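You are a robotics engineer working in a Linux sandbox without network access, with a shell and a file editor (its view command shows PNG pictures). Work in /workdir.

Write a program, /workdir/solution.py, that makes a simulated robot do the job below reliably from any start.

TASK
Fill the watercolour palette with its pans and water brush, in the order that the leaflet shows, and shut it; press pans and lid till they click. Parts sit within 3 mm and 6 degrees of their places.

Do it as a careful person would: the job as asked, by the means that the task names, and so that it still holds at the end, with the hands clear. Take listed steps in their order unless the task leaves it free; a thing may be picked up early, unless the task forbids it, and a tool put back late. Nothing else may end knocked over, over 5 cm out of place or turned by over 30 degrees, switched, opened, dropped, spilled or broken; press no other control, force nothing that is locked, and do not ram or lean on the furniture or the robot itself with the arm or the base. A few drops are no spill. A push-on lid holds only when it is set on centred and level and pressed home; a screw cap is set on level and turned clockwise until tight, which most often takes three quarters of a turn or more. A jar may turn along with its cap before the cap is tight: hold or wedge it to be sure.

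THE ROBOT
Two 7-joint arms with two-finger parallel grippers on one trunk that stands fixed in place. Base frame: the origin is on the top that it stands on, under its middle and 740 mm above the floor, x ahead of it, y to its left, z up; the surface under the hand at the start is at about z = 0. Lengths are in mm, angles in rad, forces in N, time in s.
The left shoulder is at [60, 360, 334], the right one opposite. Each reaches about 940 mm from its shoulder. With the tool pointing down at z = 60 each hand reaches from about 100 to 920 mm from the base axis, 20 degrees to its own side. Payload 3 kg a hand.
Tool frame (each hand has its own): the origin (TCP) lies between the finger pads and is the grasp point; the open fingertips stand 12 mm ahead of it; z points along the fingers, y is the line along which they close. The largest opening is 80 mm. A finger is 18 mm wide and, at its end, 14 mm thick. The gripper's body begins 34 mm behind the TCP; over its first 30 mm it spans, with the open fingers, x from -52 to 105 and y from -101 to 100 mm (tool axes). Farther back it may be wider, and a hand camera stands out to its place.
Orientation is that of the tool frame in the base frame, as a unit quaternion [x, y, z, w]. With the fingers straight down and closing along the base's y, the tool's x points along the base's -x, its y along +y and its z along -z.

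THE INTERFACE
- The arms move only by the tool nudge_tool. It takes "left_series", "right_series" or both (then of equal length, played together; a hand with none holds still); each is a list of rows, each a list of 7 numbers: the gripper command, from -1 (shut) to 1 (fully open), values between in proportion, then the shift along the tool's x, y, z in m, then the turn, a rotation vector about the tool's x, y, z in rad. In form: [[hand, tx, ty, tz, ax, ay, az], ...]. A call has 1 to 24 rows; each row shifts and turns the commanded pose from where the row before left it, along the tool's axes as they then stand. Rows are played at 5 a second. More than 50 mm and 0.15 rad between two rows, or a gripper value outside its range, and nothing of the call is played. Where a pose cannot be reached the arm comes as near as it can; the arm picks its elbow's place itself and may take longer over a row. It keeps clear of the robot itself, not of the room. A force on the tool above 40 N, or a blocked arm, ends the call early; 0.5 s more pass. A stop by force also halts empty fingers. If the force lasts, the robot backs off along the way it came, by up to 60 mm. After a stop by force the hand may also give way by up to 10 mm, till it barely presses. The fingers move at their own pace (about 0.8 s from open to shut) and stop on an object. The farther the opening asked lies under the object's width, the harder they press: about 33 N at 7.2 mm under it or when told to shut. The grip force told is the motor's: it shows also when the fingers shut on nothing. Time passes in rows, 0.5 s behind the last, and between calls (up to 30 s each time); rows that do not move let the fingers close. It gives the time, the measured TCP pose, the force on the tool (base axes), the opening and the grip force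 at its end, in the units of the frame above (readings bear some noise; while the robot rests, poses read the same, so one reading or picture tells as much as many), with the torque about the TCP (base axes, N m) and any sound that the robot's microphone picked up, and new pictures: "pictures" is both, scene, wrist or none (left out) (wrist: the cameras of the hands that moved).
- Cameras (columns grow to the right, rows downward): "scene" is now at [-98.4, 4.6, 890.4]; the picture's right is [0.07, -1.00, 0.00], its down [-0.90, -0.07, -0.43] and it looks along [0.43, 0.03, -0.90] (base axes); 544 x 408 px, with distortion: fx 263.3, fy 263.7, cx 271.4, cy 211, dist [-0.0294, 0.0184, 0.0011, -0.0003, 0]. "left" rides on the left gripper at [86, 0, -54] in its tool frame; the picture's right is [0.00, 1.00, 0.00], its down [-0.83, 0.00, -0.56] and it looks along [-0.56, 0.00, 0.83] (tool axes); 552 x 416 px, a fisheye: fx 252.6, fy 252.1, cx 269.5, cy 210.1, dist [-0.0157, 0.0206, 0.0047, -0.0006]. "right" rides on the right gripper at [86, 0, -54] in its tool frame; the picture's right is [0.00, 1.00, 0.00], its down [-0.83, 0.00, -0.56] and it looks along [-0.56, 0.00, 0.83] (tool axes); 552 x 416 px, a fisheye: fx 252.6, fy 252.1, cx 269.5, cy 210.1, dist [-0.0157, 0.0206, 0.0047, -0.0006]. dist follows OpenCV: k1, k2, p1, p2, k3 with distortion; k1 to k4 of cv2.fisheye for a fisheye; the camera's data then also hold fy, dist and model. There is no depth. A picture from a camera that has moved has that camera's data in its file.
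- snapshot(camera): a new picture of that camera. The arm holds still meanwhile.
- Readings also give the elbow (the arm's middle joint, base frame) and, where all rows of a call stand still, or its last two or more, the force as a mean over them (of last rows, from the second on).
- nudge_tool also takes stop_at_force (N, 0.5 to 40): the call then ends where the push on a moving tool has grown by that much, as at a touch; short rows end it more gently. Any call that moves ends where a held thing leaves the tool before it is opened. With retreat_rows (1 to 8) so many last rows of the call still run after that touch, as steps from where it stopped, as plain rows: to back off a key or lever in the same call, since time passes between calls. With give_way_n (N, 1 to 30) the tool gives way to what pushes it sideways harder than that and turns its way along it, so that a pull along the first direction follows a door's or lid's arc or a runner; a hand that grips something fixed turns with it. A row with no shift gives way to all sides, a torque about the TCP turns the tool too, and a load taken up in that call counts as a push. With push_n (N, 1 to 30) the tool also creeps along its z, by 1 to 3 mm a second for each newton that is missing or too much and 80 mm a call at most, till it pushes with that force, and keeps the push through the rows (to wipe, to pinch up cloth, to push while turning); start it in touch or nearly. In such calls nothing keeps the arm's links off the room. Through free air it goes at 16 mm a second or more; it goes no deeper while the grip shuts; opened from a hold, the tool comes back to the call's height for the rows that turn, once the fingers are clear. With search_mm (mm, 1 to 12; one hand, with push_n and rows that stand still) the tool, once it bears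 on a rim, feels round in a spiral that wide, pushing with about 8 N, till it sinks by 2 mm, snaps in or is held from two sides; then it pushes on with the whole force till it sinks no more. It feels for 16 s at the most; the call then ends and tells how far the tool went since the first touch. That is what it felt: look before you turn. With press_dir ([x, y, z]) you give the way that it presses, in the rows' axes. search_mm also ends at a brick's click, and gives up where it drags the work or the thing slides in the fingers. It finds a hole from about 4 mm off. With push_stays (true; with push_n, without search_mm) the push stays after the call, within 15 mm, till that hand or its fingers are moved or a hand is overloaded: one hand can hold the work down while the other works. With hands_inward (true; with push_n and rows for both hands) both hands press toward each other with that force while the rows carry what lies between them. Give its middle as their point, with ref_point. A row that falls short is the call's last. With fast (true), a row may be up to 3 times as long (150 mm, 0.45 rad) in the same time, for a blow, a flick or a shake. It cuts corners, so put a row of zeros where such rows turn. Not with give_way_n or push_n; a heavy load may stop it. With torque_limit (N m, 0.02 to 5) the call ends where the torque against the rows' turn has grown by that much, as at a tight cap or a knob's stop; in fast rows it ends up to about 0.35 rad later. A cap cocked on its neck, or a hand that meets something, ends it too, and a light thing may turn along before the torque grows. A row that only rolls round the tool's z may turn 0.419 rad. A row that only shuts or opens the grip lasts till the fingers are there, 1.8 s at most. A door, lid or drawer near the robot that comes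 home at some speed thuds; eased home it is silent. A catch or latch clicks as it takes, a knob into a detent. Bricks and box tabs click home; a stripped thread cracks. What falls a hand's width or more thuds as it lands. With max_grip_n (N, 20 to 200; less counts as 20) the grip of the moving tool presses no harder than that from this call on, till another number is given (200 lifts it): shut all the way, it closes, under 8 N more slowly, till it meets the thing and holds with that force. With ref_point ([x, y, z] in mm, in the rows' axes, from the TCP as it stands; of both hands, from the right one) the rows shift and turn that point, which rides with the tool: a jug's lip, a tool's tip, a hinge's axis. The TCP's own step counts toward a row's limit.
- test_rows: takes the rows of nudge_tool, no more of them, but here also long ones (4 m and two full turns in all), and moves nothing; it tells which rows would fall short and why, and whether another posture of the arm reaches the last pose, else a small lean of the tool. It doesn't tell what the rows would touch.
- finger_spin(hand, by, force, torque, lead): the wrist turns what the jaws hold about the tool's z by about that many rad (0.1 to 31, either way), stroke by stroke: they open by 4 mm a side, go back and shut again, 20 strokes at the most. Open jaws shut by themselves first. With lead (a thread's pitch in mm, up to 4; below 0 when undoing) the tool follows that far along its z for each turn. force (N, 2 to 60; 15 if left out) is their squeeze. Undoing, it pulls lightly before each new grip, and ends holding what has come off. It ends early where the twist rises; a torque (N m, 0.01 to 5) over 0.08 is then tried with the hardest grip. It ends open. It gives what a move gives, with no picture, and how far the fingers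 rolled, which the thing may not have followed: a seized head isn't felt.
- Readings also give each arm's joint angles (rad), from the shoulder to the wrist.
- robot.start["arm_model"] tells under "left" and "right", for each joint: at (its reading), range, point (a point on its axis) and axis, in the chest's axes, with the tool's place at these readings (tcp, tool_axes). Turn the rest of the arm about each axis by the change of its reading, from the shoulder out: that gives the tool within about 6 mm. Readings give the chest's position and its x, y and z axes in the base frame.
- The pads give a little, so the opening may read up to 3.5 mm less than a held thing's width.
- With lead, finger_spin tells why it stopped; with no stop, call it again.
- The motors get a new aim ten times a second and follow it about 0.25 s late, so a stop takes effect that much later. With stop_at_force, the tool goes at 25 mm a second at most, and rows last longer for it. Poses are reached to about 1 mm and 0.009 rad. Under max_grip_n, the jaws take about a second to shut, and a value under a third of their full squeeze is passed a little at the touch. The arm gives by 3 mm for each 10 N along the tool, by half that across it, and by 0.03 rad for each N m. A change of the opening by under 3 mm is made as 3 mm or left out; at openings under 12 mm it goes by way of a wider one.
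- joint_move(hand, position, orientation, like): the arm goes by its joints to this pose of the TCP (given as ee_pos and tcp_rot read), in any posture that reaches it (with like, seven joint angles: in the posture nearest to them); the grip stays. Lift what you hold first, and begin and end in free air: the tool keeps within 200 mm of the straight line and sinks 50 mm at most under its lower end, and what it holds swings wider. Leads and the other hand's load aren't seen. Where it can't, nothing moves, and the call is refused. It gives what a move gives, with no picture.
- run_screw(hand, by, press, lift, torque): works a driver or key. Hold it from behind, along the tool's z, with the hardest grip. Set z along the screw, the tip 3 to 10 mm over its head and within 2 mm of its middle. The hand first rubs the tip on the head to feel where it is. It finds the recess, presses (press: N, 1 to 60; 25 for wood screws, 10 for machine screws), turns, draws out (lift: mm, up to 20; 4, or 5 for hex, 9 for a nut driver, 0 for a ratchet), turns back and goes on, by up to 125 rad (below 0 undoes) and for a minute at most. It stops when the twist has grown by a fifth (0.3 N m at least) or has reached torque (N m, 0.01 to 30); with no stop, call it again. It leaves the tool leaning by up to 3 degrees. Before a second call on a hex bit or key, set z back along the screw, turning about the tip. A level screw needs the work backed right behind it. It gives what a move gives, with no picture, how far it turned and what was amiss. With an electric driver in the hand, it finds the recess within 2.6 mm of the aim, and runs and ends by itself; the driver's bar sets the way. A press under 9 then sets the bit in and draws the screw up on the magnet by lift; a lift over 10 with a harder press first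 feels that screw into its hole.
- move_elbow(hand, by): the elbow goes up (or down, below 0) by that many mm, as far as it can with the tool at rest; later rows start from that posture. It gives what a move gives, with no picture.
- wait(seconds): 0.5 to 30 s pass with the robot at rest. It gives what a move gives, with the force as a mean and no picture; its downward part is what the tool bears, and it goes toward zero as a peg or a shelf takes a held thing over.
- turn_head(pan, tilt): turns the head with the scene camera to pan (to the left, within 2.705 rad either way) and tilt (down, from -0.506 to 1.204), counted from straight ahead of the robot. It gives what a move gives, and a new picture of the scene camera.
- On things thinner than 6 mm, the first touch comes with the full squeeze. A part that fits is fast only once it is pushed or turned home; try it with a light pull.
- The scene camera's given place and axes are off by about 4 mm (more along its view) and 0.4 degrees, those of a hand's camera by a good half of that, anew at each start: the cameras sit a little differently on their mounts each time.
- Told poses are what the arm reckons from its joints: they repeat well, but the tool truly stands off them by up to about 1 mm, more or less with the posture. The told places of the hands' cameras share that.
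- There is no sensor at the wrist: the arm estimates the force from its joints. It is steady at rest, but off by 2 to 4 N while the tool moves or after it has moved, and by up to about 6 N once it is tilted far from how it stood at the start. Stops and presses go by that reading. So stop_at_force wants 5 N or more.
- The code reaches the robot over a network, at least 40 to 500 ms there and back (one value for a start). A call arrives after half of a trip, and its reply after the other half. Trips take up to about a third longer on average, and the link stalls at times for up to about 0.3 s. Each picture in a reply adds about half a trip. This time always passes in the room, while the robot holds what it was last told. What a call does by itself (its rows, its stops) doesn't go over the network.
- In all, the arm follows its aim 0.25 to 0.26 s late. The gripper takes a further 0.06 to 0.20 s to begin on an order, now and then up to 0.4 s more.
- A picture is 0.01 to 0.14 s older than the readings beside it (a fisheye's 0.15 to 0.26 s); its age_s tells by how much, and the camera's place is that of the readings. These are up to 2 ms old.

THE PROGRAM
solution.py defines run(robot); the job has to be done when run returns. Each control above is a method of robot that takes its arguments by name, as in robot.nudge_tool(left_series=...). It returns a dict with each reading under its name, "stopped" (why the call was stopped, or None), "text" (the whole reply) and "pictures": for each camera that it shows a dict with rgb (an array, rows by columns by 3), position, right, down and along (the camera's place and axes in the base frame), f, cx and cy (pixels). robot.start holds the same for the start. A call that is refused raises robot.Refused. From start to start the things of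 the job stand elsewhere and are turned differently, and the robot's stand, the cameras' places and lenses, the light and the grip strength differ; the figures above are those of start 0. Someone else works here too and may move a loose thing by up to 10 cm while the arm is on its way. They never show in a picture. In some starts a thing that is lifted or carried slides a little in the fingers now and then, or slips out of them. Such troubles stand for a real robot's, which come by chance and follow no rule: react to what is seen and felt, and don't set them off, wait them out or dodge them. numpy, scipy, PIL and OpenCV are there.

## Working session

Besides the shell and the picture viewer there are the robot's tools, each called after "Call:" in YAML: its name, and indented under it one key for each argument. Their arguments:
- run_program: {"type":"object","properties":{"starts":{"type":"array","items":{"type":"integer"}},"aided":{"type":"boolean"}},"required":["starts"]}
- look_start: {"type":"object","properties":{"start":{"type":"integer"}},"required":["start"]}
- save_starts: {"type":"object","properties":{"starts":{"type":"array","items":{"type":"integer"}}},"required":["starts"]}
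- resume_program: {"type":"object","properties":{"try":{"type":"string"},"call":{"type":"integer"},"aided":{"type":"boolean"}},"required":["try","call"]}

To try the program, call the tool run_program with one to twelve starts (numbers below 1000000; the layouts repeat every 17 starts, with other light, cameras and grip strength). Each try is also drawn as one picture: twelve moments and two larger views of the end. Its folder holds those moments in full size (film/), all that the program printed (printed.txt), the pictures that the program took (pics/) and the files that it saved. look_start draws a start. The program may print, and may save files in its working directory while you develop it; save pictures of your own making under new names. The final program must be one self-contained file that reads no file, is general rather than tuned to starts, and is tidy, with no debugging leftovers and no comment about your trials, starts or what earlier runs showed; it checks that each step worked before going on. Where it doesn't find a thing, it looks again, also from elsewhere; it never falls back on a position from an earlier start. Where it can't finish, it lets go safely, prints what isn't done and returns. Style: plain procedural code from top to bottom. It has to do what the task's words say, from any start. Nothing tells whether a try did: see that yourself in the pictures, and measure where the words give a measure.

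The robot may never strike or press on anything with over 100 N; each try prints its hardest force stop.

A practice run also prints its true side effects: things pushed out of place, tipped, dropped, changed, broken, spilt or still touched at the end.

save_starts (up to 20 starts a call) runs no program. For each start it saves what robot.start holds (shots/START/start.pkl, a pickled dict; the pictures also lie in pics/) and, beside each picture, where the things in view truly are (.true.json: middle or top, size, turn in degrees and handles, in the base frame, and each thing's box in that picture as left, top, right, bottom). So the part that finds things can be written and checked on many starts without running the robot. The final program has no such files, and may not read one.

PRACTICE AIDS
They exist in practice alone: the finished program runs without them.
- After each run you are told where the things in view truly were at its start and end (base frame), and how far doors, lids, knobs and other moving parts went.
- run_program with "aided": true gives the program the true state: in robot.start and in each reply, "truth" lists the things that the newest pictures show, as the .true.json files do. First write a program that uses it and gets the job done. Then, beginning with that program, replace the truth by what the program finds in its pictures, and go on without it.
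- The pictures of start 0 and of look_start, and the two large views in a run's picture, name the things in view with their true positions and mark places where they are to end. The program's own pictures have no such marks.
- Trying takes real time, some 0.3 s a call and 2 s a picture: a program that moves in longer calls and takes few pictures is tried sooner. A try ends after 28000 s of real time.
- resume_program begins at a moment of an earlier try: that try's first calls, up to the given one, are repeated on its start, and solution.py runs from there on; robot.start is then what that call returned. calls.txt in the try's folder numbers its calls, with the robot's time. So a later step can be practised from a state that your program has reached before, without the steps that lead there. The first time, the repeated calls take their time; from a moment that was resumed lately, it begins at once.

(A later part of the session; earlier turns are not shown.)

```bash
cd /workdir/dev; wc -l parts/*.py; cat parts/00_head.py parts/10_geo.py parts/20_cam.py
```

```text
   51 parts/00_head.py
   64 parts/10_geo.py
  162 parts/20_cam.py
   91 parts/30_models.py
  286 parts/40_find.py
  193 parts/50_move.py
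  122 parts/60_plan.py
  320 parts/70_steps.py
 1289 total
"""Fills a pocket watercolour palette in the order of its leaflet, lays the brush in and shuts the lid.

Lengths are in mm and angles in rad. A thing's frame has its origin in its middle, z up, and x along the
line on which the fingers close when they set it in place. A hand's pose is [x, y, z, tilt about x, tilt
about y, yaw], with all angles zero when the fingers point down and close along the base's y. A grip is
the frame of a held thing in the tool's frame. A step that goes wrong raises RuntimeError.
"""
from contextlib import suppress
from functools import lru_cache
from itertools import islice, product
from types import SimpleNamespace

import cv2
import numpy as np
from scipy.optimize import minimize
from scipy.spatial.transform import Rotation

UP = np.array([0.0, 0.0, 1.0])
DOWN = np.diag([-1.0, 1.0, -1.0])

# The parts of the kit, and where they sit in the palette.
PAN, PAINT = np.array([30.0, 19.0, 12.0]), np.array([13.68, 8.2, 5.7])
BRUSH, COLLAR = np.array([12.0, 166.0, 12.0]), (-34.8, -17.3)
REST, REST_Y = np.array([26.0, 10.0, 17.0]), 38.0
LID, BOARD = np.array([60.0, 188.0, 20.0]), np.array([250.0, 460.0, 6.0])
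PALETTE = np.array([60.0, 188.0, 10.0])
PALETTE_STEPS = (((27.0, 91.0), 5.0), ((28.8, 93.7), 1.8), ((28.2, 93.7), -5.0))
WELL, WELL_X, WELL_YS = (30.7, 19.7), 7.8, 25.0 * np.arange(3, -4, -1)
TROUGH, TROUGH_X = (13.0, 171.6), -17.0
PANS = [f'pan {k + 1}' for k in range(len(WELL_YS))]
ORDER = PANS + ['brush', 'lid']
SIZES = {**dict.fromkeys(PANS, PAN), 'brush': BRUSH, 'lid': LID, 'palette': PALETTE}
HOMES = {**{name: (WELL_X, y, 7.0) for name, y in zip(PANS, WELL_YS)}, 'brush': (TROUGH_X, 0, 7.0), 'lid': (0, 0, 8.0)}

# Weights for red, green and blue that bring out the parts' colours.
GOLD, SLATE = np.array([0.74, 0.21, -0.95]), np.array([-0.9, 0.0, 0.9])
TEAL, GREY = np.array([-1.0, 0.4, 0.6]), np.ones(3) / 3

# The left arm has two postures, for things far from its foot and near it. Each arm has its span (least
# distance and greatest stretch of the wrist), the middle of its yaw's range and a lane for turning in.
RIGHT = SimpleNamespace(hand='right', side=-1, span=(295, 712), yaw=0.785, lane=(330, -150, 340))
FAR = SimpleNamespace(hand='left', side=1, span=(295, 712), yaw=-0.785, lane=(385, -100, 800),
                      gate=np.array([370, 360, 100, 0, 0, np.pi / 2]), joints=[0, -0.12, 0, 3.0, 0, 0.26, 1.57])
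NEAR = SimpleNamespace(hand='left', side=1, span=(200, 315), yaw=1.83, lane=(345, 160, 560),
                       gate=np.array([300, 360, 100, 0, 0, np.pi / 2]), joints=[-1.2, 0.36, 1.44, 2.78, 2.26, -0.47, -0.52])
ARMS = (RIGHT, FAR, NEAR)
SHOULDER, FOOT_RADIUS = np.array([60.0, 360.0, 334.0]), 96.0
PARK = {'right': np.array([400.0, -250, 280, 0, 0, 0]), 'left': np.array([250.0, 720, 280, 0, 0, 0])}
PARK_JOINTS = [0, -0.5, -1.05, 2.55, -0.55, 0.95, -0.75]
PAD = (8.75, 9.8, -5.0, 9.8)
OPEN, TRAVEL_HEIGHT, LEANS = 80.0, 40.0, np.radians(np.arange(-50, 51, 10))


# ---------------------------------------------------------------- geometry

def turn(vector):
    return Rotation.from_rotvec(vector).as_matrix()


def frame(place=(0, 0, 0), axes=np.eye(3)):
    T = np.eye(4)
    T[:3, :3], T[:3, 3] = axes, place
    return T


def apply(T, points):
    return np.asarray(points, float) @ T[:3, :3].T + T[:3, 3]


def heading(T):
    return np.arctan2(T[1, 0], T[0, 0])


def level(x, y, z, yaw):
    return frame((x, y, z), turn([0, 0, yaw]))


def wrap(angle, near=0.0):
    return near + (angle - near + np.pi) % (2 * np.pi) - np.pi


def angle_between(a, b):
    return np.arctan2(np.linalg.norm(np.cross(a, b)), np.dot(a, b))


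def tilt_to(up):
    """The shortest turn that takes the vertical to the given direction."""
    axis = np.array([-up[1], up[0], 0.0])
    return axis * angle_between(up, UP) / max(np.linalg.norm(axis), 1e-9)


def corners(size):
    return np.array(list(product((-0.5, 0.5), repeat=3))) * size


def box_distance(points, T, size):
    d = np.abs(apply(np.linalg.inv(T), points)) - np.asarray(size) / 2
    return np.linalg.norm(np.maximum(d, 0), axis=-1) + np.minimum(d.max(axis=-1), 0)


def crosses(eye, points, low, high):
    """Which sight lines from the eye to the points pass through the box."""
    d = points - eye + 1e-9
    a, b = (np.asarray(low) - eye) / d, (np.asarray(high) - eye) / d
    enter, leave = np.minimum(a, b).max(axis=-1), np.maximum(a, b).min(axis=-1)
    return (enter < leave) & (enter < 1) & (leave > 0)


def hand_boxes(opening):
    """Fingers, body and camera as (low, high) corners in the tool frame."""
    h = opening / 2
    return [((-9, h, -8), (9, h + 14, 12)), ((-9, -h - 14, -8), (9, -h, 12)),
            ((-11, h + 4, -34), (11, h + 27, -8)), ((-11, -h - 27, -34), (11, -h - 4, -8)),
            ((-26, -103, -115), (26, 103, -34)), ((-52, -16, -82), (-26, 16, -42)),
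            ((-65, -65, -220), (65, 65, -115)), ((26, -15, -90), (110, 15, -44))]


# ---------------------------------------------------------------- pictures

def develop(picture, tool, opening):
    """A picture with its white balanced, and with what the hand hides in it."""
    view = dict(picture, tool=tool, opening=opening, eye=np.asarray(picture['position'], float))
    view['axes'] = np.array([picture['right'], picture['down'], picture['along']], float)
    rgb = picture['rgb'].astype(np.float32)
    lit = rgb[::4, ::4].reshape(-1, 3)
    lit = lit[(lit.min(axis=1) > 25) & (lit.max(axis=1) < 250)]
    tint = lit / lit.mean(axis=1, keepdims=True)
    white = np.ones(3)
    for reach in (0.35, 0.2, 0.12):
        near = np.abs(tint / white - 1).max(axis=1) < reach
        white = np.median(tint[near], axis=0) if near.any() else white
    view['rgb'] = cv2.GaussianBlur(rgb / white.astype(np.float32), (0, 0), 0.6)
    return view


def moved_view(view, T):
    return dict(view, eye=apply(T, view['eye']), axes=view['axes'] @ T[:3, :3].T)


def project(view, points):
    x, y, z = np.moveaxis((points - view['eye']) @ view['axes'].T, -1, 0)
    r = np.hypot(x, y) + 1e-9
    t = np.arctan2(r, z)
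    s = t * np.polyval([*view['dist'][3::-1], 1], t * t) / r
    return np.stack([view['cx'] + view['f'] * x * s, view['cy'] + view['fy'] * y * s], axis=-1)


def sight_lines(view, pixels):
    K = np.array([[view['f'], 0, view['cx']], [0, view['fy'], view['cy']], [0, 0, 1.0]])
    flat = cv2.fisheye.undistortPoints(np.asarray(pixels, float).reshape(-1, 1, 2), K,
                                       np.array(view['dist'][:4], float)).reshape(-1, 2)
    d = np.c_[flat, np.ones(len(flat))] @ view['axes']
    return d / np.linalg.norm(d, axis=1, keepdims=True)


def on_height(view, pixels, z):
    d = sight_lines(view, pixels)
    return view['eye'] + d * ((z - view['eye'][2]) / np.minimum(d[:, 2:], -0.02))


def visible(view, points, blockers=(), margin=2.0):
    """Which points are in the picture and behind neither the hand nor a blocker."""
    rows, columns = view['rgb'].shape[:2]
    u, v = np.moveaxis(project(view, points), -1, 0)
    seen = (np.hypot(u - columns / 2, v - rows / 2) < 0.48 * columns) & (v > 3) & (v < rows - 4)
    back = np.linalg.inv(view['tool'])
    eye, local = apply(back, view['eye']), apply(back, points)
    for low, high in hand_boxes(view['opening'])[:5] if margin is not None else ():
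        seen &= ~crosses(eye, local, np.subtract(low, margin), np.add(high, margin))
    for T, size in blockers:
        back, half = np.linalg.inv(T), np.asarray(size) / 2 + 0.5
        seen &= ~crosses(apply(back, view['eye']), apply(back, points), -half, half)
    return seen


def sample(image, pixels):
    p = pixels.astype(np.float32).reshape(-1, pixels.shape[-2], 2)
    out = cv2.remap(image, p[..., 0], p[..., 1], cv2.INTER_LINEAR, borderMode=cv2.BORDER_REPLICATE)
    return out.reshape(pixels.shape[:-1] + image.shape[2:])


def plane_grid(T, xs, ys):
    X, Y = np.meshgrid(xs, ys, indexing='ij')
    return apply(T, np.stack([X, Y, np.zeros_like(X)], axis=-1))


def rectify(view, grid):
    return sample(view['rgb'], project(view, grid)), visible(view, grid)


def chroma(rgb):
    """Colour without brightness, as a complex number: its angle is the hue, its size the saturation."""
    r, g, b = np.moveaxis(np.asarray(rgb, np.float32), -1, 0)
    return (r - (g + b) / 2 + 0.866j * (g - b)) / (np.maximum(np.maximum(r, g), b) + 4)


def channel(hue):
    """Weights for red, green and blue that respond to this hue and not to grey."""
    return np.cos(hue - np.array([0, 2, 4]) * np.pi / 3)


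# ---------------------------------------------------------------- fitting outlines

def edge(a, b, outward, weights, step=2.0):
    """Samples of a straight edge across which the weighted colour falls in the outward direction."""
    a, b = np.asarray(a, float), np.asarray(b, float)
    length = np.linalg.norm(b - a)
    n = max(2, int(length / step))
    points = a + np.outer((np.arange(n) + 0.5) / n, b - a)
    return np.c_[points, np.tile(np.r_[(b - a) / length, outward, weights], (n, 1))]


def find_edges(view, T, samples, reach, blockers, margin):
    """For each visible sample: its point, where its edge lies in the picture, the normal there, the
    pixels per mm and the contrast."""
    samples = samples[visible(view, apply(T, samples[:, :3]), blockers, margin)]
    if not len(samples):
        return None
    points = apply(T, samples[:, :3])
    pixel = project(view, points)
    along = project(view, points + samples[:, 3:6] @ T[:3, :3].T * 0.1) - pixel
    along /= np.linalg.norm(along, axis=1, keepdims=True) + 1e-9
    normal = along[:, ::-1] * [1, -1]
    outward = project(view, points + samples[:, 6:9] @ T[:3, :3].T * 0.1) - pixel
    normal *= np.sign((normal * outward).sum(axis=1, keepdims=True))
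    scale = view['f'] / np.linalg.norm(points - view['eye'], axis=1)
    window = np.maximum(reach * scale, 1.5)
    offsets = np.arange(-int(2 * window.max()) - 3, int(2 * window.max()) + 4) * 0.5
    line = pixel[:, None] + offsets[:, None] * normal[:, None]
    rgb = sum(sample(view['rgb'], line + s * along[:, None]) for s in (-1, 0, 1)) / 3
    profile = (rgb * samples[:, None, 9:12]).sum(axis=2)
    fall, offsets = profile[:, :-2] - profile[:, 2:], offsets[1:-1]
    peak = (fall[:, 1:-1] >= fall[:, :-2]) & (fall[:, 1:-1] > fall[:, 2:])
    nearness = np.clip(1 - 0.6 * (offsets[1:-1] / window[:, None]) ** 2, 0, 1)
    merit = fall[:, 1:-1] * peak * nearness
    i, k = np.arange(len(points)), merit.argmax(axis=1) + 1
    a, b, c = fall[i, k - 1], fall[i, k], fall[i, k + 1]
    offset = offsets[k] + 0.25 * np.clip((c - a) / np.maximum(2 * b - a - c, 1e-6), -1, 1)
    contrast = np.where(merit.max(axis=1) > 0, b, 0) / (rgb[i, k + 1].max(axis=1) + 8)
    return samples[:, :3], pixel + offset[:, None] * normal, normal, scale, contrast


def shifted(T, change, axes):
    return frame(T[:3, 3] + axes @ change[:3], turn(axes @ change[3:]) @ T[:3, :3])


def fit_outline(views, guess, model, spread, reaches, faint=0.06, blockers=(), axes=np.eye(3), margin=2.0):
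    """Moves a thing's frame till its edges lie on those in the pictures. model gives the edges as seen from
    a place in the thing's frame; spread is how far the guess is trusted along and about the axes.
    Returns the frame, and the share and number of the visible samples that found their edge."""
    change, spread, hits = np.zeros(6), np.asarray(spread, float), np.zeros(0)
    steps = np.diag([0.05] * 3 + [0.001] * 3)
    for reach in reaches:
        T = shifted(guess, change, axes)
        found = [(v, find_edges(v, T, model(apply(np.linalg.inv(T), v['eye'])), reach, blockers, margin))
                 for v in views]
        found = [(v, e) for v, e in found if e is not None]
        if not found:
            return guess, 0.0, 0

        def misses(c):
            moved = shifted(guess, c, axes)
            return np.concatenate([((project(v, apply(moved, e[0])) - e[1]) * e[2]).sum(axis=1) for v, e in found])

        scale, contrast = (np.concatenate([e[k] for _, e in found]) for k in (3, 4))
        noise = np.hypot(0.35, 0.15 * scale)
        clear = np.clip(contrast / faint - 0.5, 0, 1)
        miss = misses(change)
        J = np.stack([(misses(change + s) - miss) / s.sum() for s in steps], axis=1)
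        step = np.zeros(6)
        for width in (0.6, 0.4, 0.25, 0.15):
            weight = clear / noise ** 2 / (1 + ((miss + J @ step) / np.maximum(width * reach * scale, noise)) ** 2) / 4
            step = -np.linalg.solve(J.T @ (J * weight[:, None]) + np.diag(spread ** -2),
                                    J.T @ (weight * miss) + change / spread ** 2)
        change = change + step
        hits = (np.abs(miss + J @ step) < 2.2 * noise) & (clear > 0.5)
    return shifted(guess, change, axes), hits.mean(), int(hits.sum())
```

```bash
cd /workdir/dev; cat parts/30_models.py parts/40_find.py
```

```text
def pad_edges(opening):
    dark, h = -np.ones(3) / 3, opening / 2
    return np.vstack([edge(np.multiply(a, (1, s, 1)), np.multiply(b, (1, s, 1)), np.multiply(out, (1, s, 1)), dark, 1.0)
                      for s in (1, -1) for a, b, out in (
                          ((PAD[0], h + PAD[1], PAD[2] + 2), (PAD[0], h + PAD[1], PAD[3] - 1), (0, 1, 0)),
                          ((PAD[0] - 1, h + PAD[1], PAD[2]), (2 - PAD[0], h + PAD[1], PAD[2]), (0, 1, 0)),
                          ((PAD[0], h + 2, PAD[3]), (PAD[0], h + PAD[1] - 1, PAD[3]), (0, 0, 1)),
                          ((-PAD[0], h + 3, PAD[2]), (-PAD[0], h + PAD[1] - 1, PAD[2]), (0, 0, -1)))])


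def mount_error(view):
    """The camera's shift on the hand, from where the open finger pads show. None if they are unclear."""
    tool = view['tool']
    edges, along, right = pad_edges(view['opening']), view['axes'][2], view['axes'][0]
    fits = [fit_outline([view], frame(tool[:3, 3] + a * along + b * right, tool[:3, :3]), lambda eye: edges,
                        [5, 5, 5, 0.003, 0.003, 0.003], (4, 2.5, 1.5, 1), faint=0.1, axes=tool[:3, :3], margin=None)
            for a, b in ((0, 0), (5, 0), (-5, 0), (2, 3), (2, -3))]
    seen, share, _ = max(fits, key=lambda fit: fit[1])
    return apply(np.linalg.inv(seen), tool[:3, 3]) if share > 0.75 else None


def palette_edges(eye, filled=0, brush=False):
    """The gold borders of the empty wells and trough, and the palette's outline."""
    pockets = [(WELL_X, y, WELL) for y in WELL_YS[filled:]] + [(TROUGH_X, 0, TROUGH)] * (not brush)
    top, samples = PALETTE[2] / 2, []
    for axis, sign in product((0, 1), (1, -1)):
        out, run = sign * np.eye(3)[axis], np.eye(3)[1 - axis]
        for x, y, size in pockets:
            middle = np.array([x, y, top]) - out * size[axis] / 2
            if (eye - middle) @ out > 0.1 * eye[2]:
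                middle[2] -= 3.4
            samples.append(edge(middle - run * (size[1 - axis] / 2 - 1.5), middle + run * (size[1 - axis] / 2 - 1.5),
                                out, GOLD))
        middle = max((out * half[axis] + UP * z for half, z in PALETTE_STEPS),
                     key=lambda p: (p - eye) @ out / (eye[2] - p[2]))
        samples.append(edge(middle - run * (PALETTE[1 - axis] / 2 - 7), middle + run * (PALETTE[1 - axis] / 2 - 7),
                            out, GOLD, 3.0))
    return np.vstack(samples)


def rectangle(half, weights, step=1.5):
    x, y, z = half
    return np.vstack([edge((s * x, 1.5 - y, z), (s * x, y - 1.5, z), (s, 0, 0), weights, step) for s in (1, -1)]
                     + [edge((1.5 - x, s * y, z), (x - 1.5, s * y, z), (0, s, 0), weights, step) for s in (1, -1)])


def pan_edges(eye, hue, up):
    """The border of the paint, and of a pan that isn't upright the white face that lies up."""
    facing = eye[2] - PAINT[2] > 0.12 * np.linalg.norm(eye)
    samples = [rectangle(PAINT, channel(hue))[:None if facing else 0]]
    if up[2] < 0.5:
        axis = np.abs(up).argmax()
        face = rectangle(np.roll(PAN / 2, 2 - axis) * [1, 1, np.sign(up[axis])], GREY)
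        samples.append(np.hstack([np.roll(part, axis - 2, axis=1) for part in np.hsplit(face, 4)]))
    return np.vstack(samples)


def held_pan_edges(eye, hue):
    """The long edges of the paint and the foot of the wall that faces the camera; the ends lie in shadow."""
    lines = [(side * PAINT[1], PAINT[2], (0, side, 0), channel(hue)) for side in (1, -1)]
    lines.append((np.sign(eye[1]) * 9.2, -PAN[2] / 2, -UP, GREY))
    return np.vstack([edge((-10, y, z), (10, y, z), outward, weights, 1.0) for y, z, outward, weights in lines])


def lid_edges(eye):
    """The lid's top, and the foot of the walls that face the camera, which are darker than the rest."""
    samples = []
    for axis, sign in product((0, 1), (1, -1)):
        out, run = sign * np.eye(3)[axis], np.eye(3)[1 - axis] * (LID[1 - axis] / 2 - 4)
        facing = eye @ out - LID[axis] / 2 > 0.1 * eye[2]
        for z, weights in ((1, GREY), (-1, -GREY)) if facing else ((1, SLATE),):
            middle = (out + z * UP) * LID / 2
            samples.append(edge(middle - run, middle + run, out, weights, 1.2 if axis else 2.5))
    return np.vstack(samples)


def brush_edges(eye):
    """The barrel, which lies towards +y, the collar and the cap."""
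    y, r, end = np.array([0, 1.0, 0]), BRUSH[0] / 2, BRUSH[1] / 2
    front = eye * [1, 0, 1] / np.hypot(eye[0], eye[2])
    side = np.cross(y, front)
    samples = [edge(s * r * side + a * y, s * r * side + b * y, s * side, weights, 2.5)
               for s in (1, -1) for a, b, weights in ((COLLAR[1] + 2, end - 6, TEAL), (-66, COLLAR[0] - 2, GREY))]
    for at, lift, out, weights in ((COLLAR[1], r, -1, TEAL), (COLLAR[0], r, 1, GREY),
                                   (-end, 4.2 * np.sign(eye[1] + end), -1, GREY),
                                   (end - 0.8, 3.5 * np.sign(end - eye[1]), 1, TEAL)):
        middle = at * y + lift * front
        samples.append(edge(middle - 2.2 * side, middle + 2.2 * side, out * y, weights, 0.5))
    return np.vstack(samples)


# ---------------------------------------------------------------- finding things

def hue_mask(rgb, hue, within, least):
    c = chroma(rgb)
    return (np.abs(wrap(np.angle(c) - hue)) < within) & (np.abs(c) > least)


def leaflet_frame(x, yaw, lean, y=200.0):
    """The leaflet's face: x runs up it from its foot and z stands out towards the robot."""
    return frame((x, y, 0), turn([0, 0, yaw]) @ turn([0, lean - np.pi / 2, 0]))


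def before_leaflet(leaflet, points):
    return (points - leaflet[:3, 3]) @ leaflet[:3, 2]


def find_leaflet(views):
    """The upright plane on which the print agrees best between the pictures."""
    prints = []
    for view in views:
        v, u = np.mgrid[:view['rgb'].shape[0]:4, :view['rgb'].shape[1]:4]
        free = visible(view, view['eye'] + 300 * sight_lines(view, np.c_[u.ravel(), v.ravel()]), margin=4.0)
        free = cv2.resize(free.reshape(u.shape).astype(np.float32), view['rgb'].shape[1::-1])
        light = np.log(view['rgb'] + 15)
        prints.append((cv2.GaussianBlur(light, (0, 0), 1.5) - cv2.GaussianBlur(light, (0, 0), 7)) * free[..., None])

    def disagreement(plane, step):
        grid = plane_grid(leaflet_frame(*plane), np.arange(25, 220, step), np.arange(-420, 480, step))
        seen = np.array([sample(image, project(view, grid)).ravel() for view, image in zip(views, prints)])
        products = seen @ seen.T
        return 1 - (products.sum() / np.trace(products) - 1) / (len(views) - 1)

    best = min(product(np.arange(380, 680, 10.0), (-0.16, -0.08, 0, 0.08, 0.16), (0.45,)),
               key=lambda plane: disagreement(plane, 8.0))
    simplex = np.array(best) + np.vstack([np.zeros(3), np.diag([6, 0.04, 0.08])])
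    result = minimize(disagreement, best, args=(4.0,), method='Nelder-Mead',
                      options=dict(initial_simplex=simplex, xatol=0.1, fatol=1e-4, maxfev=120))
    return leaflet_frame(*result.x) if result.fun < 0.8 else None


def read_leaflet(view, leaflet):
    """From the leaflet's view from above: the hues in the order of the wells, and whether the brush's barrel
    lies at the first well's end. None unless this picture shows the whole of that view."""
    rgb, seen = rectify(view, plane_grid(leaflet, np.arange(280, 10, -1.0), np.arange(500, -450, -1.0)))
    colours = chroma(rgb)
    inked = cv2.morphologyEx(((np.abs(colours) > 0.2) & seen).astype(np.uint8), cv2.MORPH_CLOSE, np.ones((3, 3)))
    for outline in cv2.findContours(inked, cv2.RETR_EXTERNAL, cv2.CHAIN_APPROX_SIMPLE)[0]:
        u, v, w, h = cv2.boundingRect(outline)
        if not (w > 80 and 0.85 < w / h * PALETTE[0] / PALETTE[1] < 1.15 and cv2.contourArea(outline) > 0.83 * w * h
                and seen[max(v - 2, 0):v + h + 2, max(u - 2, 0):u + w + 2].all()):
            continue
        panel = cv2.resize(rgb[v:v + h, u:u + w], (int(PALETTE[1]), int(PALETTE[0])))
        for picture in (panel, panel[::-1, ::-1]):

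            def patch(x, y, rows, columns):
                row, column = int(PALETTE[0] / 2 - x), int(PALETTE[1] / 2 - y)
                return chroma(picture[row - rows:row + rows, column - columns:column + columns].mean(axis=(0, 1)))

            swatches = np.array([patch(WELL_X, y, 7, 4) for y in WELL_YS])
            apart = np.abs(np.angle(swatches[:, None] / swatches)) + np.eye(len(swatches))
            if np.abs(swatches).min() > 0.25 and apart.min() > 0.17:
                return np.angle(swatches), abs(patch(TROUGH_X, 60, 3, 15)) > abs(patch(TROUGH_X, -60, 3, 15))
    return None


def in_work_area(job, points):
    near_board = job.board is None or box_distance(points, job.board, BOARD) < 130
    return (before_leaflet(job.leaflet, points) > 0) & near_board


def search_shape(job, views, z, feature, parts, turns, count=1):
    """Where a pattern of rectangles (x, y, size, value) matches a feature of the things at height z."""
    xs, ys = np.arange(-40, 720, 2.0), np.arange(-320, 820, 2.0)
    grid = plane_grid(frame((0, 0, z)), xs, ys)
    total, weight = np.zeros(grid.shape[:2]), np.full(grid.shape[:2], 1e-3)
    for view in views:
        rgb, seen = rectify(view, grid)
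        near = seen * (300 / np.linalg.norm(grid - view['eye'], axis=2)) ** 3
        total, weight = total + feature(rgb, seen) * near, weight + near
    half = int(max(np.hypot(abs(x) + size[0] / 2, abs(y) + size[1] / 2) for x, y, size, _ in parts) / 2) + 1
    image = np.pad((total / weight * in_work_area(job, grid)).astype(np.float32), half)
    a, b = np.meshgrid(*[2.0 * np.arange(-half, half + 1)] * 2, indexing='ij')
    found = []
    for yaw in turns:
        pattern = np.zeros(a.shape, np.float32)
        for x, y, size, value in parts:
            pattern[(np.abs(a * np.cos(yaw) + b * np.sin(yaw) - x) < size[0] / 2)
                    & (np.abs(b * np.cos(yaw) - a * np.sin(yaw) - y) < size[1] / 2)] = value
        pattern[pattern < 0] *= pattern[pattern > 0].sum() / -pattern[pattern < 0].sum()
        match = cv2.matchTemplate(image, pattern / pattern[pattern > 0].sum(), cv2.TM_CCORR)
        i, j = np.unravel_index(match.argmax(), match.shape)
        found.append((match[i, j], xs[i], ys[j], yaw))
    return sorted(found, reverse=True)[:count]


def find_board(job, views):
    def dark(rgb, seen):
        return rgb.max(axis=2) < 0.7 * np.percentile(rgb.max(axis=2)[seen], 80)

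    match, x, y, yaw = search_shape(job, views, BOARD[2], dark, [(0, 0, BOARD[:2] + 40, -1), (0, 0, BOARD[:2], 1)],
                                    np.radians(np.arange(-90, 90, 3)))[0]
    if match < 0.3:
        return None
    return fit_outline(views, level(x, y, BOARD[2] / 2, yaw), lambda eye: rectangle(BOARD / 2 - UP, -GREY, 8.0),
                       [8, 8, 0.1, 0.001, 0.001, 0.05], (10, 5, 3))[0]


def palette_guesses(job, views):
    parts = [(0, 0, PALETTE[:2] + 12, -1), (0, 0, PALETTE[:2] - 3, 1), (TROUGH_X, 0, TROUGH, -1)]
    parts += [(WELL_X, y, WELL, -1) for y in WELL_YS]
    found = search_shape(job, views, 15, lambda rgb, seen: hue_mask(rgb, 0.74, 0.2, 0.35), parts,
                         np.radians(np.arange(-180, 180, 4)), 4)
    return [level(x, y, BOARD[2] + PALETTE[2] / 2, yaw) for _, x, y, yaw in found]


def lid_guesses(job, views):
    def slate(rgb, seen):
        c = chroma(cv2.GaussianBlur(rgb, (0, 0), 1)) * np.exp(2.5j)
        return np.clip(c.real - np.abs(c.imag), 0, 0.25) * 4

    found = search_shape(job, views, 20, slate, [(0, 0, LID[:2] + 26, -1), (0, 0, LID[:2] + 2, 1)],
                         np.radians(np.arange(-90, 90, 4)), 3)
    return [level(x, y, z, yaw) for _, x, y, yaw in found for z in (16, 26)]


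def brush_guesses(job, views):
    barrel = BRUSH[1] / 2 - COLLAR[1]
    return [level(x, y, z, yaw + half) @ frame((0, -COLLAR[1] - barrel / 2, 0)) for z in (12, 24, 31)
            for _, x, y, yaw in search_shape(job, views, z + 1, lambda rgb, seen: hue_mask(rgb, -3.0, 0.3, 0.3),
                                             [(0, 0, (30, barrel + 20), -1), (0, 0, (12, barrel), 1)],
                                             np.radians(np.arange(-90, 90, 3)))
            for half in (0, np.pi)]


def paint_points(frames, points):
    return np.einsum('nij,kj->nki', frames[:, :3, :3], points) + frames[:, None, :3, 3]


def paint_area(view, frames):
    """How many pixels the paint of pans in these frames would fill."""
    ray = view['eye'] - frames[:, :3, 3] - PAINT[2] * frames[:, :3, 2]
    distance = np.linalg.norm(ray, axis=1)
    facing = (ray * frames[:, :3, 2]).sum(axis=1) / distance
    seen = visible(view, paint_points(frames, corners(2 * PAINT)[1::2])).all(axis=1)
    return 4 * PAINT[0] * PAINT[1] * facing * (view['f'] / distance) ** 2 * (seen & (facing > 0.15))


def paint_match(views, masks, frames):
    """For each frame of a pan: the share of its paint and of the paint's surround that the masks cover, and
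    on how many pixels that was seen."""
    frames = np.array(frames)
    inside = paint_points(frames, np.array(list(product((-0.8, -0.4, 0, 0.4, 0.8), (-0.65, 0, 0.65), (1,)))) * PAINT)
    around = paint_points(frames, rectangle(PAINT + [2.5, 2.5, 0], GREY, 6.0)[:, :3])
    areas = np.array([paint_area(view, frames) for view in views])
    weights = np.sqrt(areas) / (np.sqrt(areas).sum(axis=0) + 1e-6)
    covered = [sum(w * sample(mask, project(view, points)).mean(axis=1) for view, mask, w in zip(views, masks, weights))
               for points in (inside, around)]
    return covered[0], covered[1], areas.sum(axis=0)


def paint_masks(views, hue):
    return [hue_mask(view['rgb'], hue, 0.2, 0.3).astype(np.float32) for view in views]


def pan_guesses(job, views, hue):
    """Frames of a pan, upright, leaning or on its side, that would explain patches of this hue."""
    masks = paint_masks(views, hue)
    stances = [turn([0, 0, yaw]) for yaw in np.radians(np.arange(0, 180, 15))]
    stances += [turn([0, 0, yaw]) @ turn(tip) for yaw in np.radians(np.arange(0, 360, 15))
                for tip in ([np.pi / 2, 0, 0], [0.45, 0, 0], [0, np.pi / 2, 0])]
    guesses = []
    for view, mask in zip(views, masks):
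        _, _, stats, middles = cv2.connectedComponentsWithStats(mask.astype(np.uint8), connectivity=4)
        for pixels, middle in zip(stats[1:, cv2.CC_STAT_AREA], middles[1:]):
            if pixels < 25:
                continue
            spot = on_height(view, middle, 17)
            full = 4 * PAINT[0] * PAINT[1] * (view['f'] / np.linalg.norm(spot - view['eye'])) ** 2
            if 0.12 * full < pixels < 1.8 * full and in_work_area(job, spot)[0] and visible(view, spot)[0]:
                frames = [frame(place - PAINT[2] * R[:, 2], R) for z in (10, 14, 18, 23, 29, 37)
                          for place in on_height(view, middle, z) for R in stances
                          if (view['eye'] - place) @ R[:, 2] > 0]
                inside, around, seen = paint_match(views, masks, frames)
                merit = (inside - around) * np.minimum(seen / 300, 1) ** 0.25
                guesses.append((merit.max(), frames[merit.argmax()]))
    return [T for merit, T in sorted(guesses, key=lambda guess: -guess[0])[:4] if merit > 0.4]


def rested(job, pan, eye):
    """The pan moved along the line of sight till it rests on what is under it, and whether it lies on a face."""
    R = pan[:3, :3]
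    axis = np.abs(R[2]).argmax()
    tilt = tilt_to(R[:, axis] * np.sign(R[2, axis]))
    flat = np.linalg.norm(tilt) < 0.16
    R = turn(-tilt * flat) @ R
    points = pan[:3, 3] + corners(PAN) @ R.T
    foot = points[points[:, 2] < points[:, 2].min() + 0.1].mean(axis=0)
    floors = [0.0] if box_distance([*foot[:2], BOARD[2] / 2], job.board, BOARD) > 0 else [BOARD[2]]
    for name, top in (('lid', BOARD[2] + LID[2]), ('palette', BOARD[2] + PALETTE[2])):
        T = job.places.get(name)
        if T is not None and box_distance([*foot[:2], T[2, 3]], T, SIZES[name]) < 0:
            floors = [top, top - 3.5]
    floor, ray = min(floors, key=lambda z: abs(z - foot[2])), eye - pan[:3, 3]
    return frame(pan[:3, 3] + ray * (floor - foot[2]) / ray[2], R), flat


def fit_pan(job, views, guess, hue):
    def model(eye):
        return pan_edges(eye, hue, guess[2, :3])

    T, share, _ = fit_outline(views, guess, model, [5, 5, 2.5, 0.25, 0.25, 0.3], (3, 2, 1, 1))
    start, flat = rested(job, T, max(views, key=lambda view: paint_area(view, T[None])[0])['eye'])
    rest = fit_outline(views, start, model, [3, 3, 0.2, 0.003, 0.003, 0.2] if flat else [3, 3, 0.7, 0.1, 0.1, 0.2],
                       (1.5, 1, 1))
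    T, share = rest[:2] if rest[1] > share - 0.25 else (T, share)
    (inside,), (around,), (pixels,) = paint_match(views, paint_masks(views, hue), [T])
    if not -5 < apply(T, corners(PAN))[:, 2].min() < 32:
        return T, 0.0
    if pixels < 60:
        return T, 0.65 * share * (T[2, 2] < 0.5)
    return T, max(inside - around, 0.65 * share * (inside > 0.8))


def fit_thing(job, views, name, guess):
    """The frame of a thing that lies near the guess, and how well the pictures bear it out, from 0 to 1."""
    if name in PANS:
        return fit_pan(job, views, guess, job.hues[name])
    blockers = [(views[-1]['tool'] @ job.grip, SIZES[job.held])] if job.held else []
    if name == 'palette':
        filled, brush = sum(pan in job.done for pan in PANS), 'brush' in job.done
        blockers += [(guess @ frame(HOMES[part]), SIZES[part]) for part in job.done]
        T, share, hits = fit_outline(views, level(*guess[:2, 3], BOARD[2] + PALETTE[2] / 2, heading(guess)),
                                     lambda eye: palette_edges(eye, filled, brush), [6, 6, 2, 0.004, 0.004, 0.1],
                                     (4, 2, 1, 1), blockers=blockers)
        return T, (share - 0.15) * (hits > 35)
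    if name == 'lid':
        fits = [fit_outline(views, guess, lid_edges, [6, 6, z, tilt, tilt, 0.1], (6, 4, 2, 1.2, 1.2), faint=0.025)
                for z, tilt in ((0.5, 0.003), (4, 0.15))]
        T, share, hits = fits[1] if fits[1][1] > fits[0][1] + 0.2 else fits[0]
    else:
        T, share, hits = fit_outline(views, guess, brush_edges, [5, 5, 6, 0.1, 0.001, 0.1], (5, 3, 1.5, 1),
                                     axes=guess[:3, :3])
    return T, share * (hits > 25)


def find_thing(job, views, name):
    """The frame of a thing that may lie anywhere in the pictures, or None."""
    if name in PANS:
        guesses, least = pan_guesses(job, views, job.hues[name]), 0.7
    else:
        guesses, least = {'palette': palette_guesses, 'lid': lid_guesses, 'brush': brush_guesses}[name](job, views), 0.4
    T, merit = max((fit_thing(job, views, name, guess) for guess in guesses), key=lambda fit: fit[1], default=(None, 0))
    return T if merit > least else None


def refit(job, views, name):
    """Updates a thing's place, and tells whether it still lay where it was last seen."""
    T, merit = fit_thing(job, views, name, job.places[name])
    job.places[name] = T if merit > 0.35 else find_thing(job, views, name)
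    print('   refit', name, round(merit, 2), brief(job.places[name]))  # dev
    return merit > 0.35


def fit_grip(job, view, height=None):
    """Updates where the held thing sits in the fingers. One picture tells little of a pan's height, which is
    kept unless it is given."""
    name, tool = job.held, view['tool']
    T = tool @ job.grip
    if height is not None:
        T[:3, 3] += (view['eye'] - T[:3, 3]) * (height - T[2, 3]) / (view['eye'][2] - T[2, 3])
    if name in PANS:
        model, spread, faint = lambda eye: held_pan_edges(eye, job.hues[name]), [0.05, 4, 0.1, 0.15, 0.001, 0.001], 0.05
    elif name == 'lid':
        model, spread, faint = lid_edges, [0.3, 6, 0.6, 0.05, 0.004, 0.02], 0.025
    else:
        model, spread, faint = brush_edges, [0.3, 6, 1.5, 0.1, 0.001, 0.02], 0.06
    fits = [(fit_outline([view], T @ frame((0, shift, 0), turn([pitch, 0, 0])), model, spread, (3, 2, 1, 1), faint,
                         axes=T[:3, :3], margin=0.0), 0.02 * abs(shift) + abs(pitch))
            for shift, pitch in product((0, -5, 5), (0, -0.08, 0.08, -0.2, 0.2))]
    T, share, hits = max(fits, key=lambda fit: fit[0][1] - fit[1])[0]
    print('   grip', name, round(share, 2), hits, brief(np.linalg.inv(tool @ job.grip) @ T))  # dev
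    if share < 0.5 or hits < 20:
        raise RuntimeError(f'{name} does not show where it was gripped')
    job.grip = np.linalg.inv(tool) @ T
```

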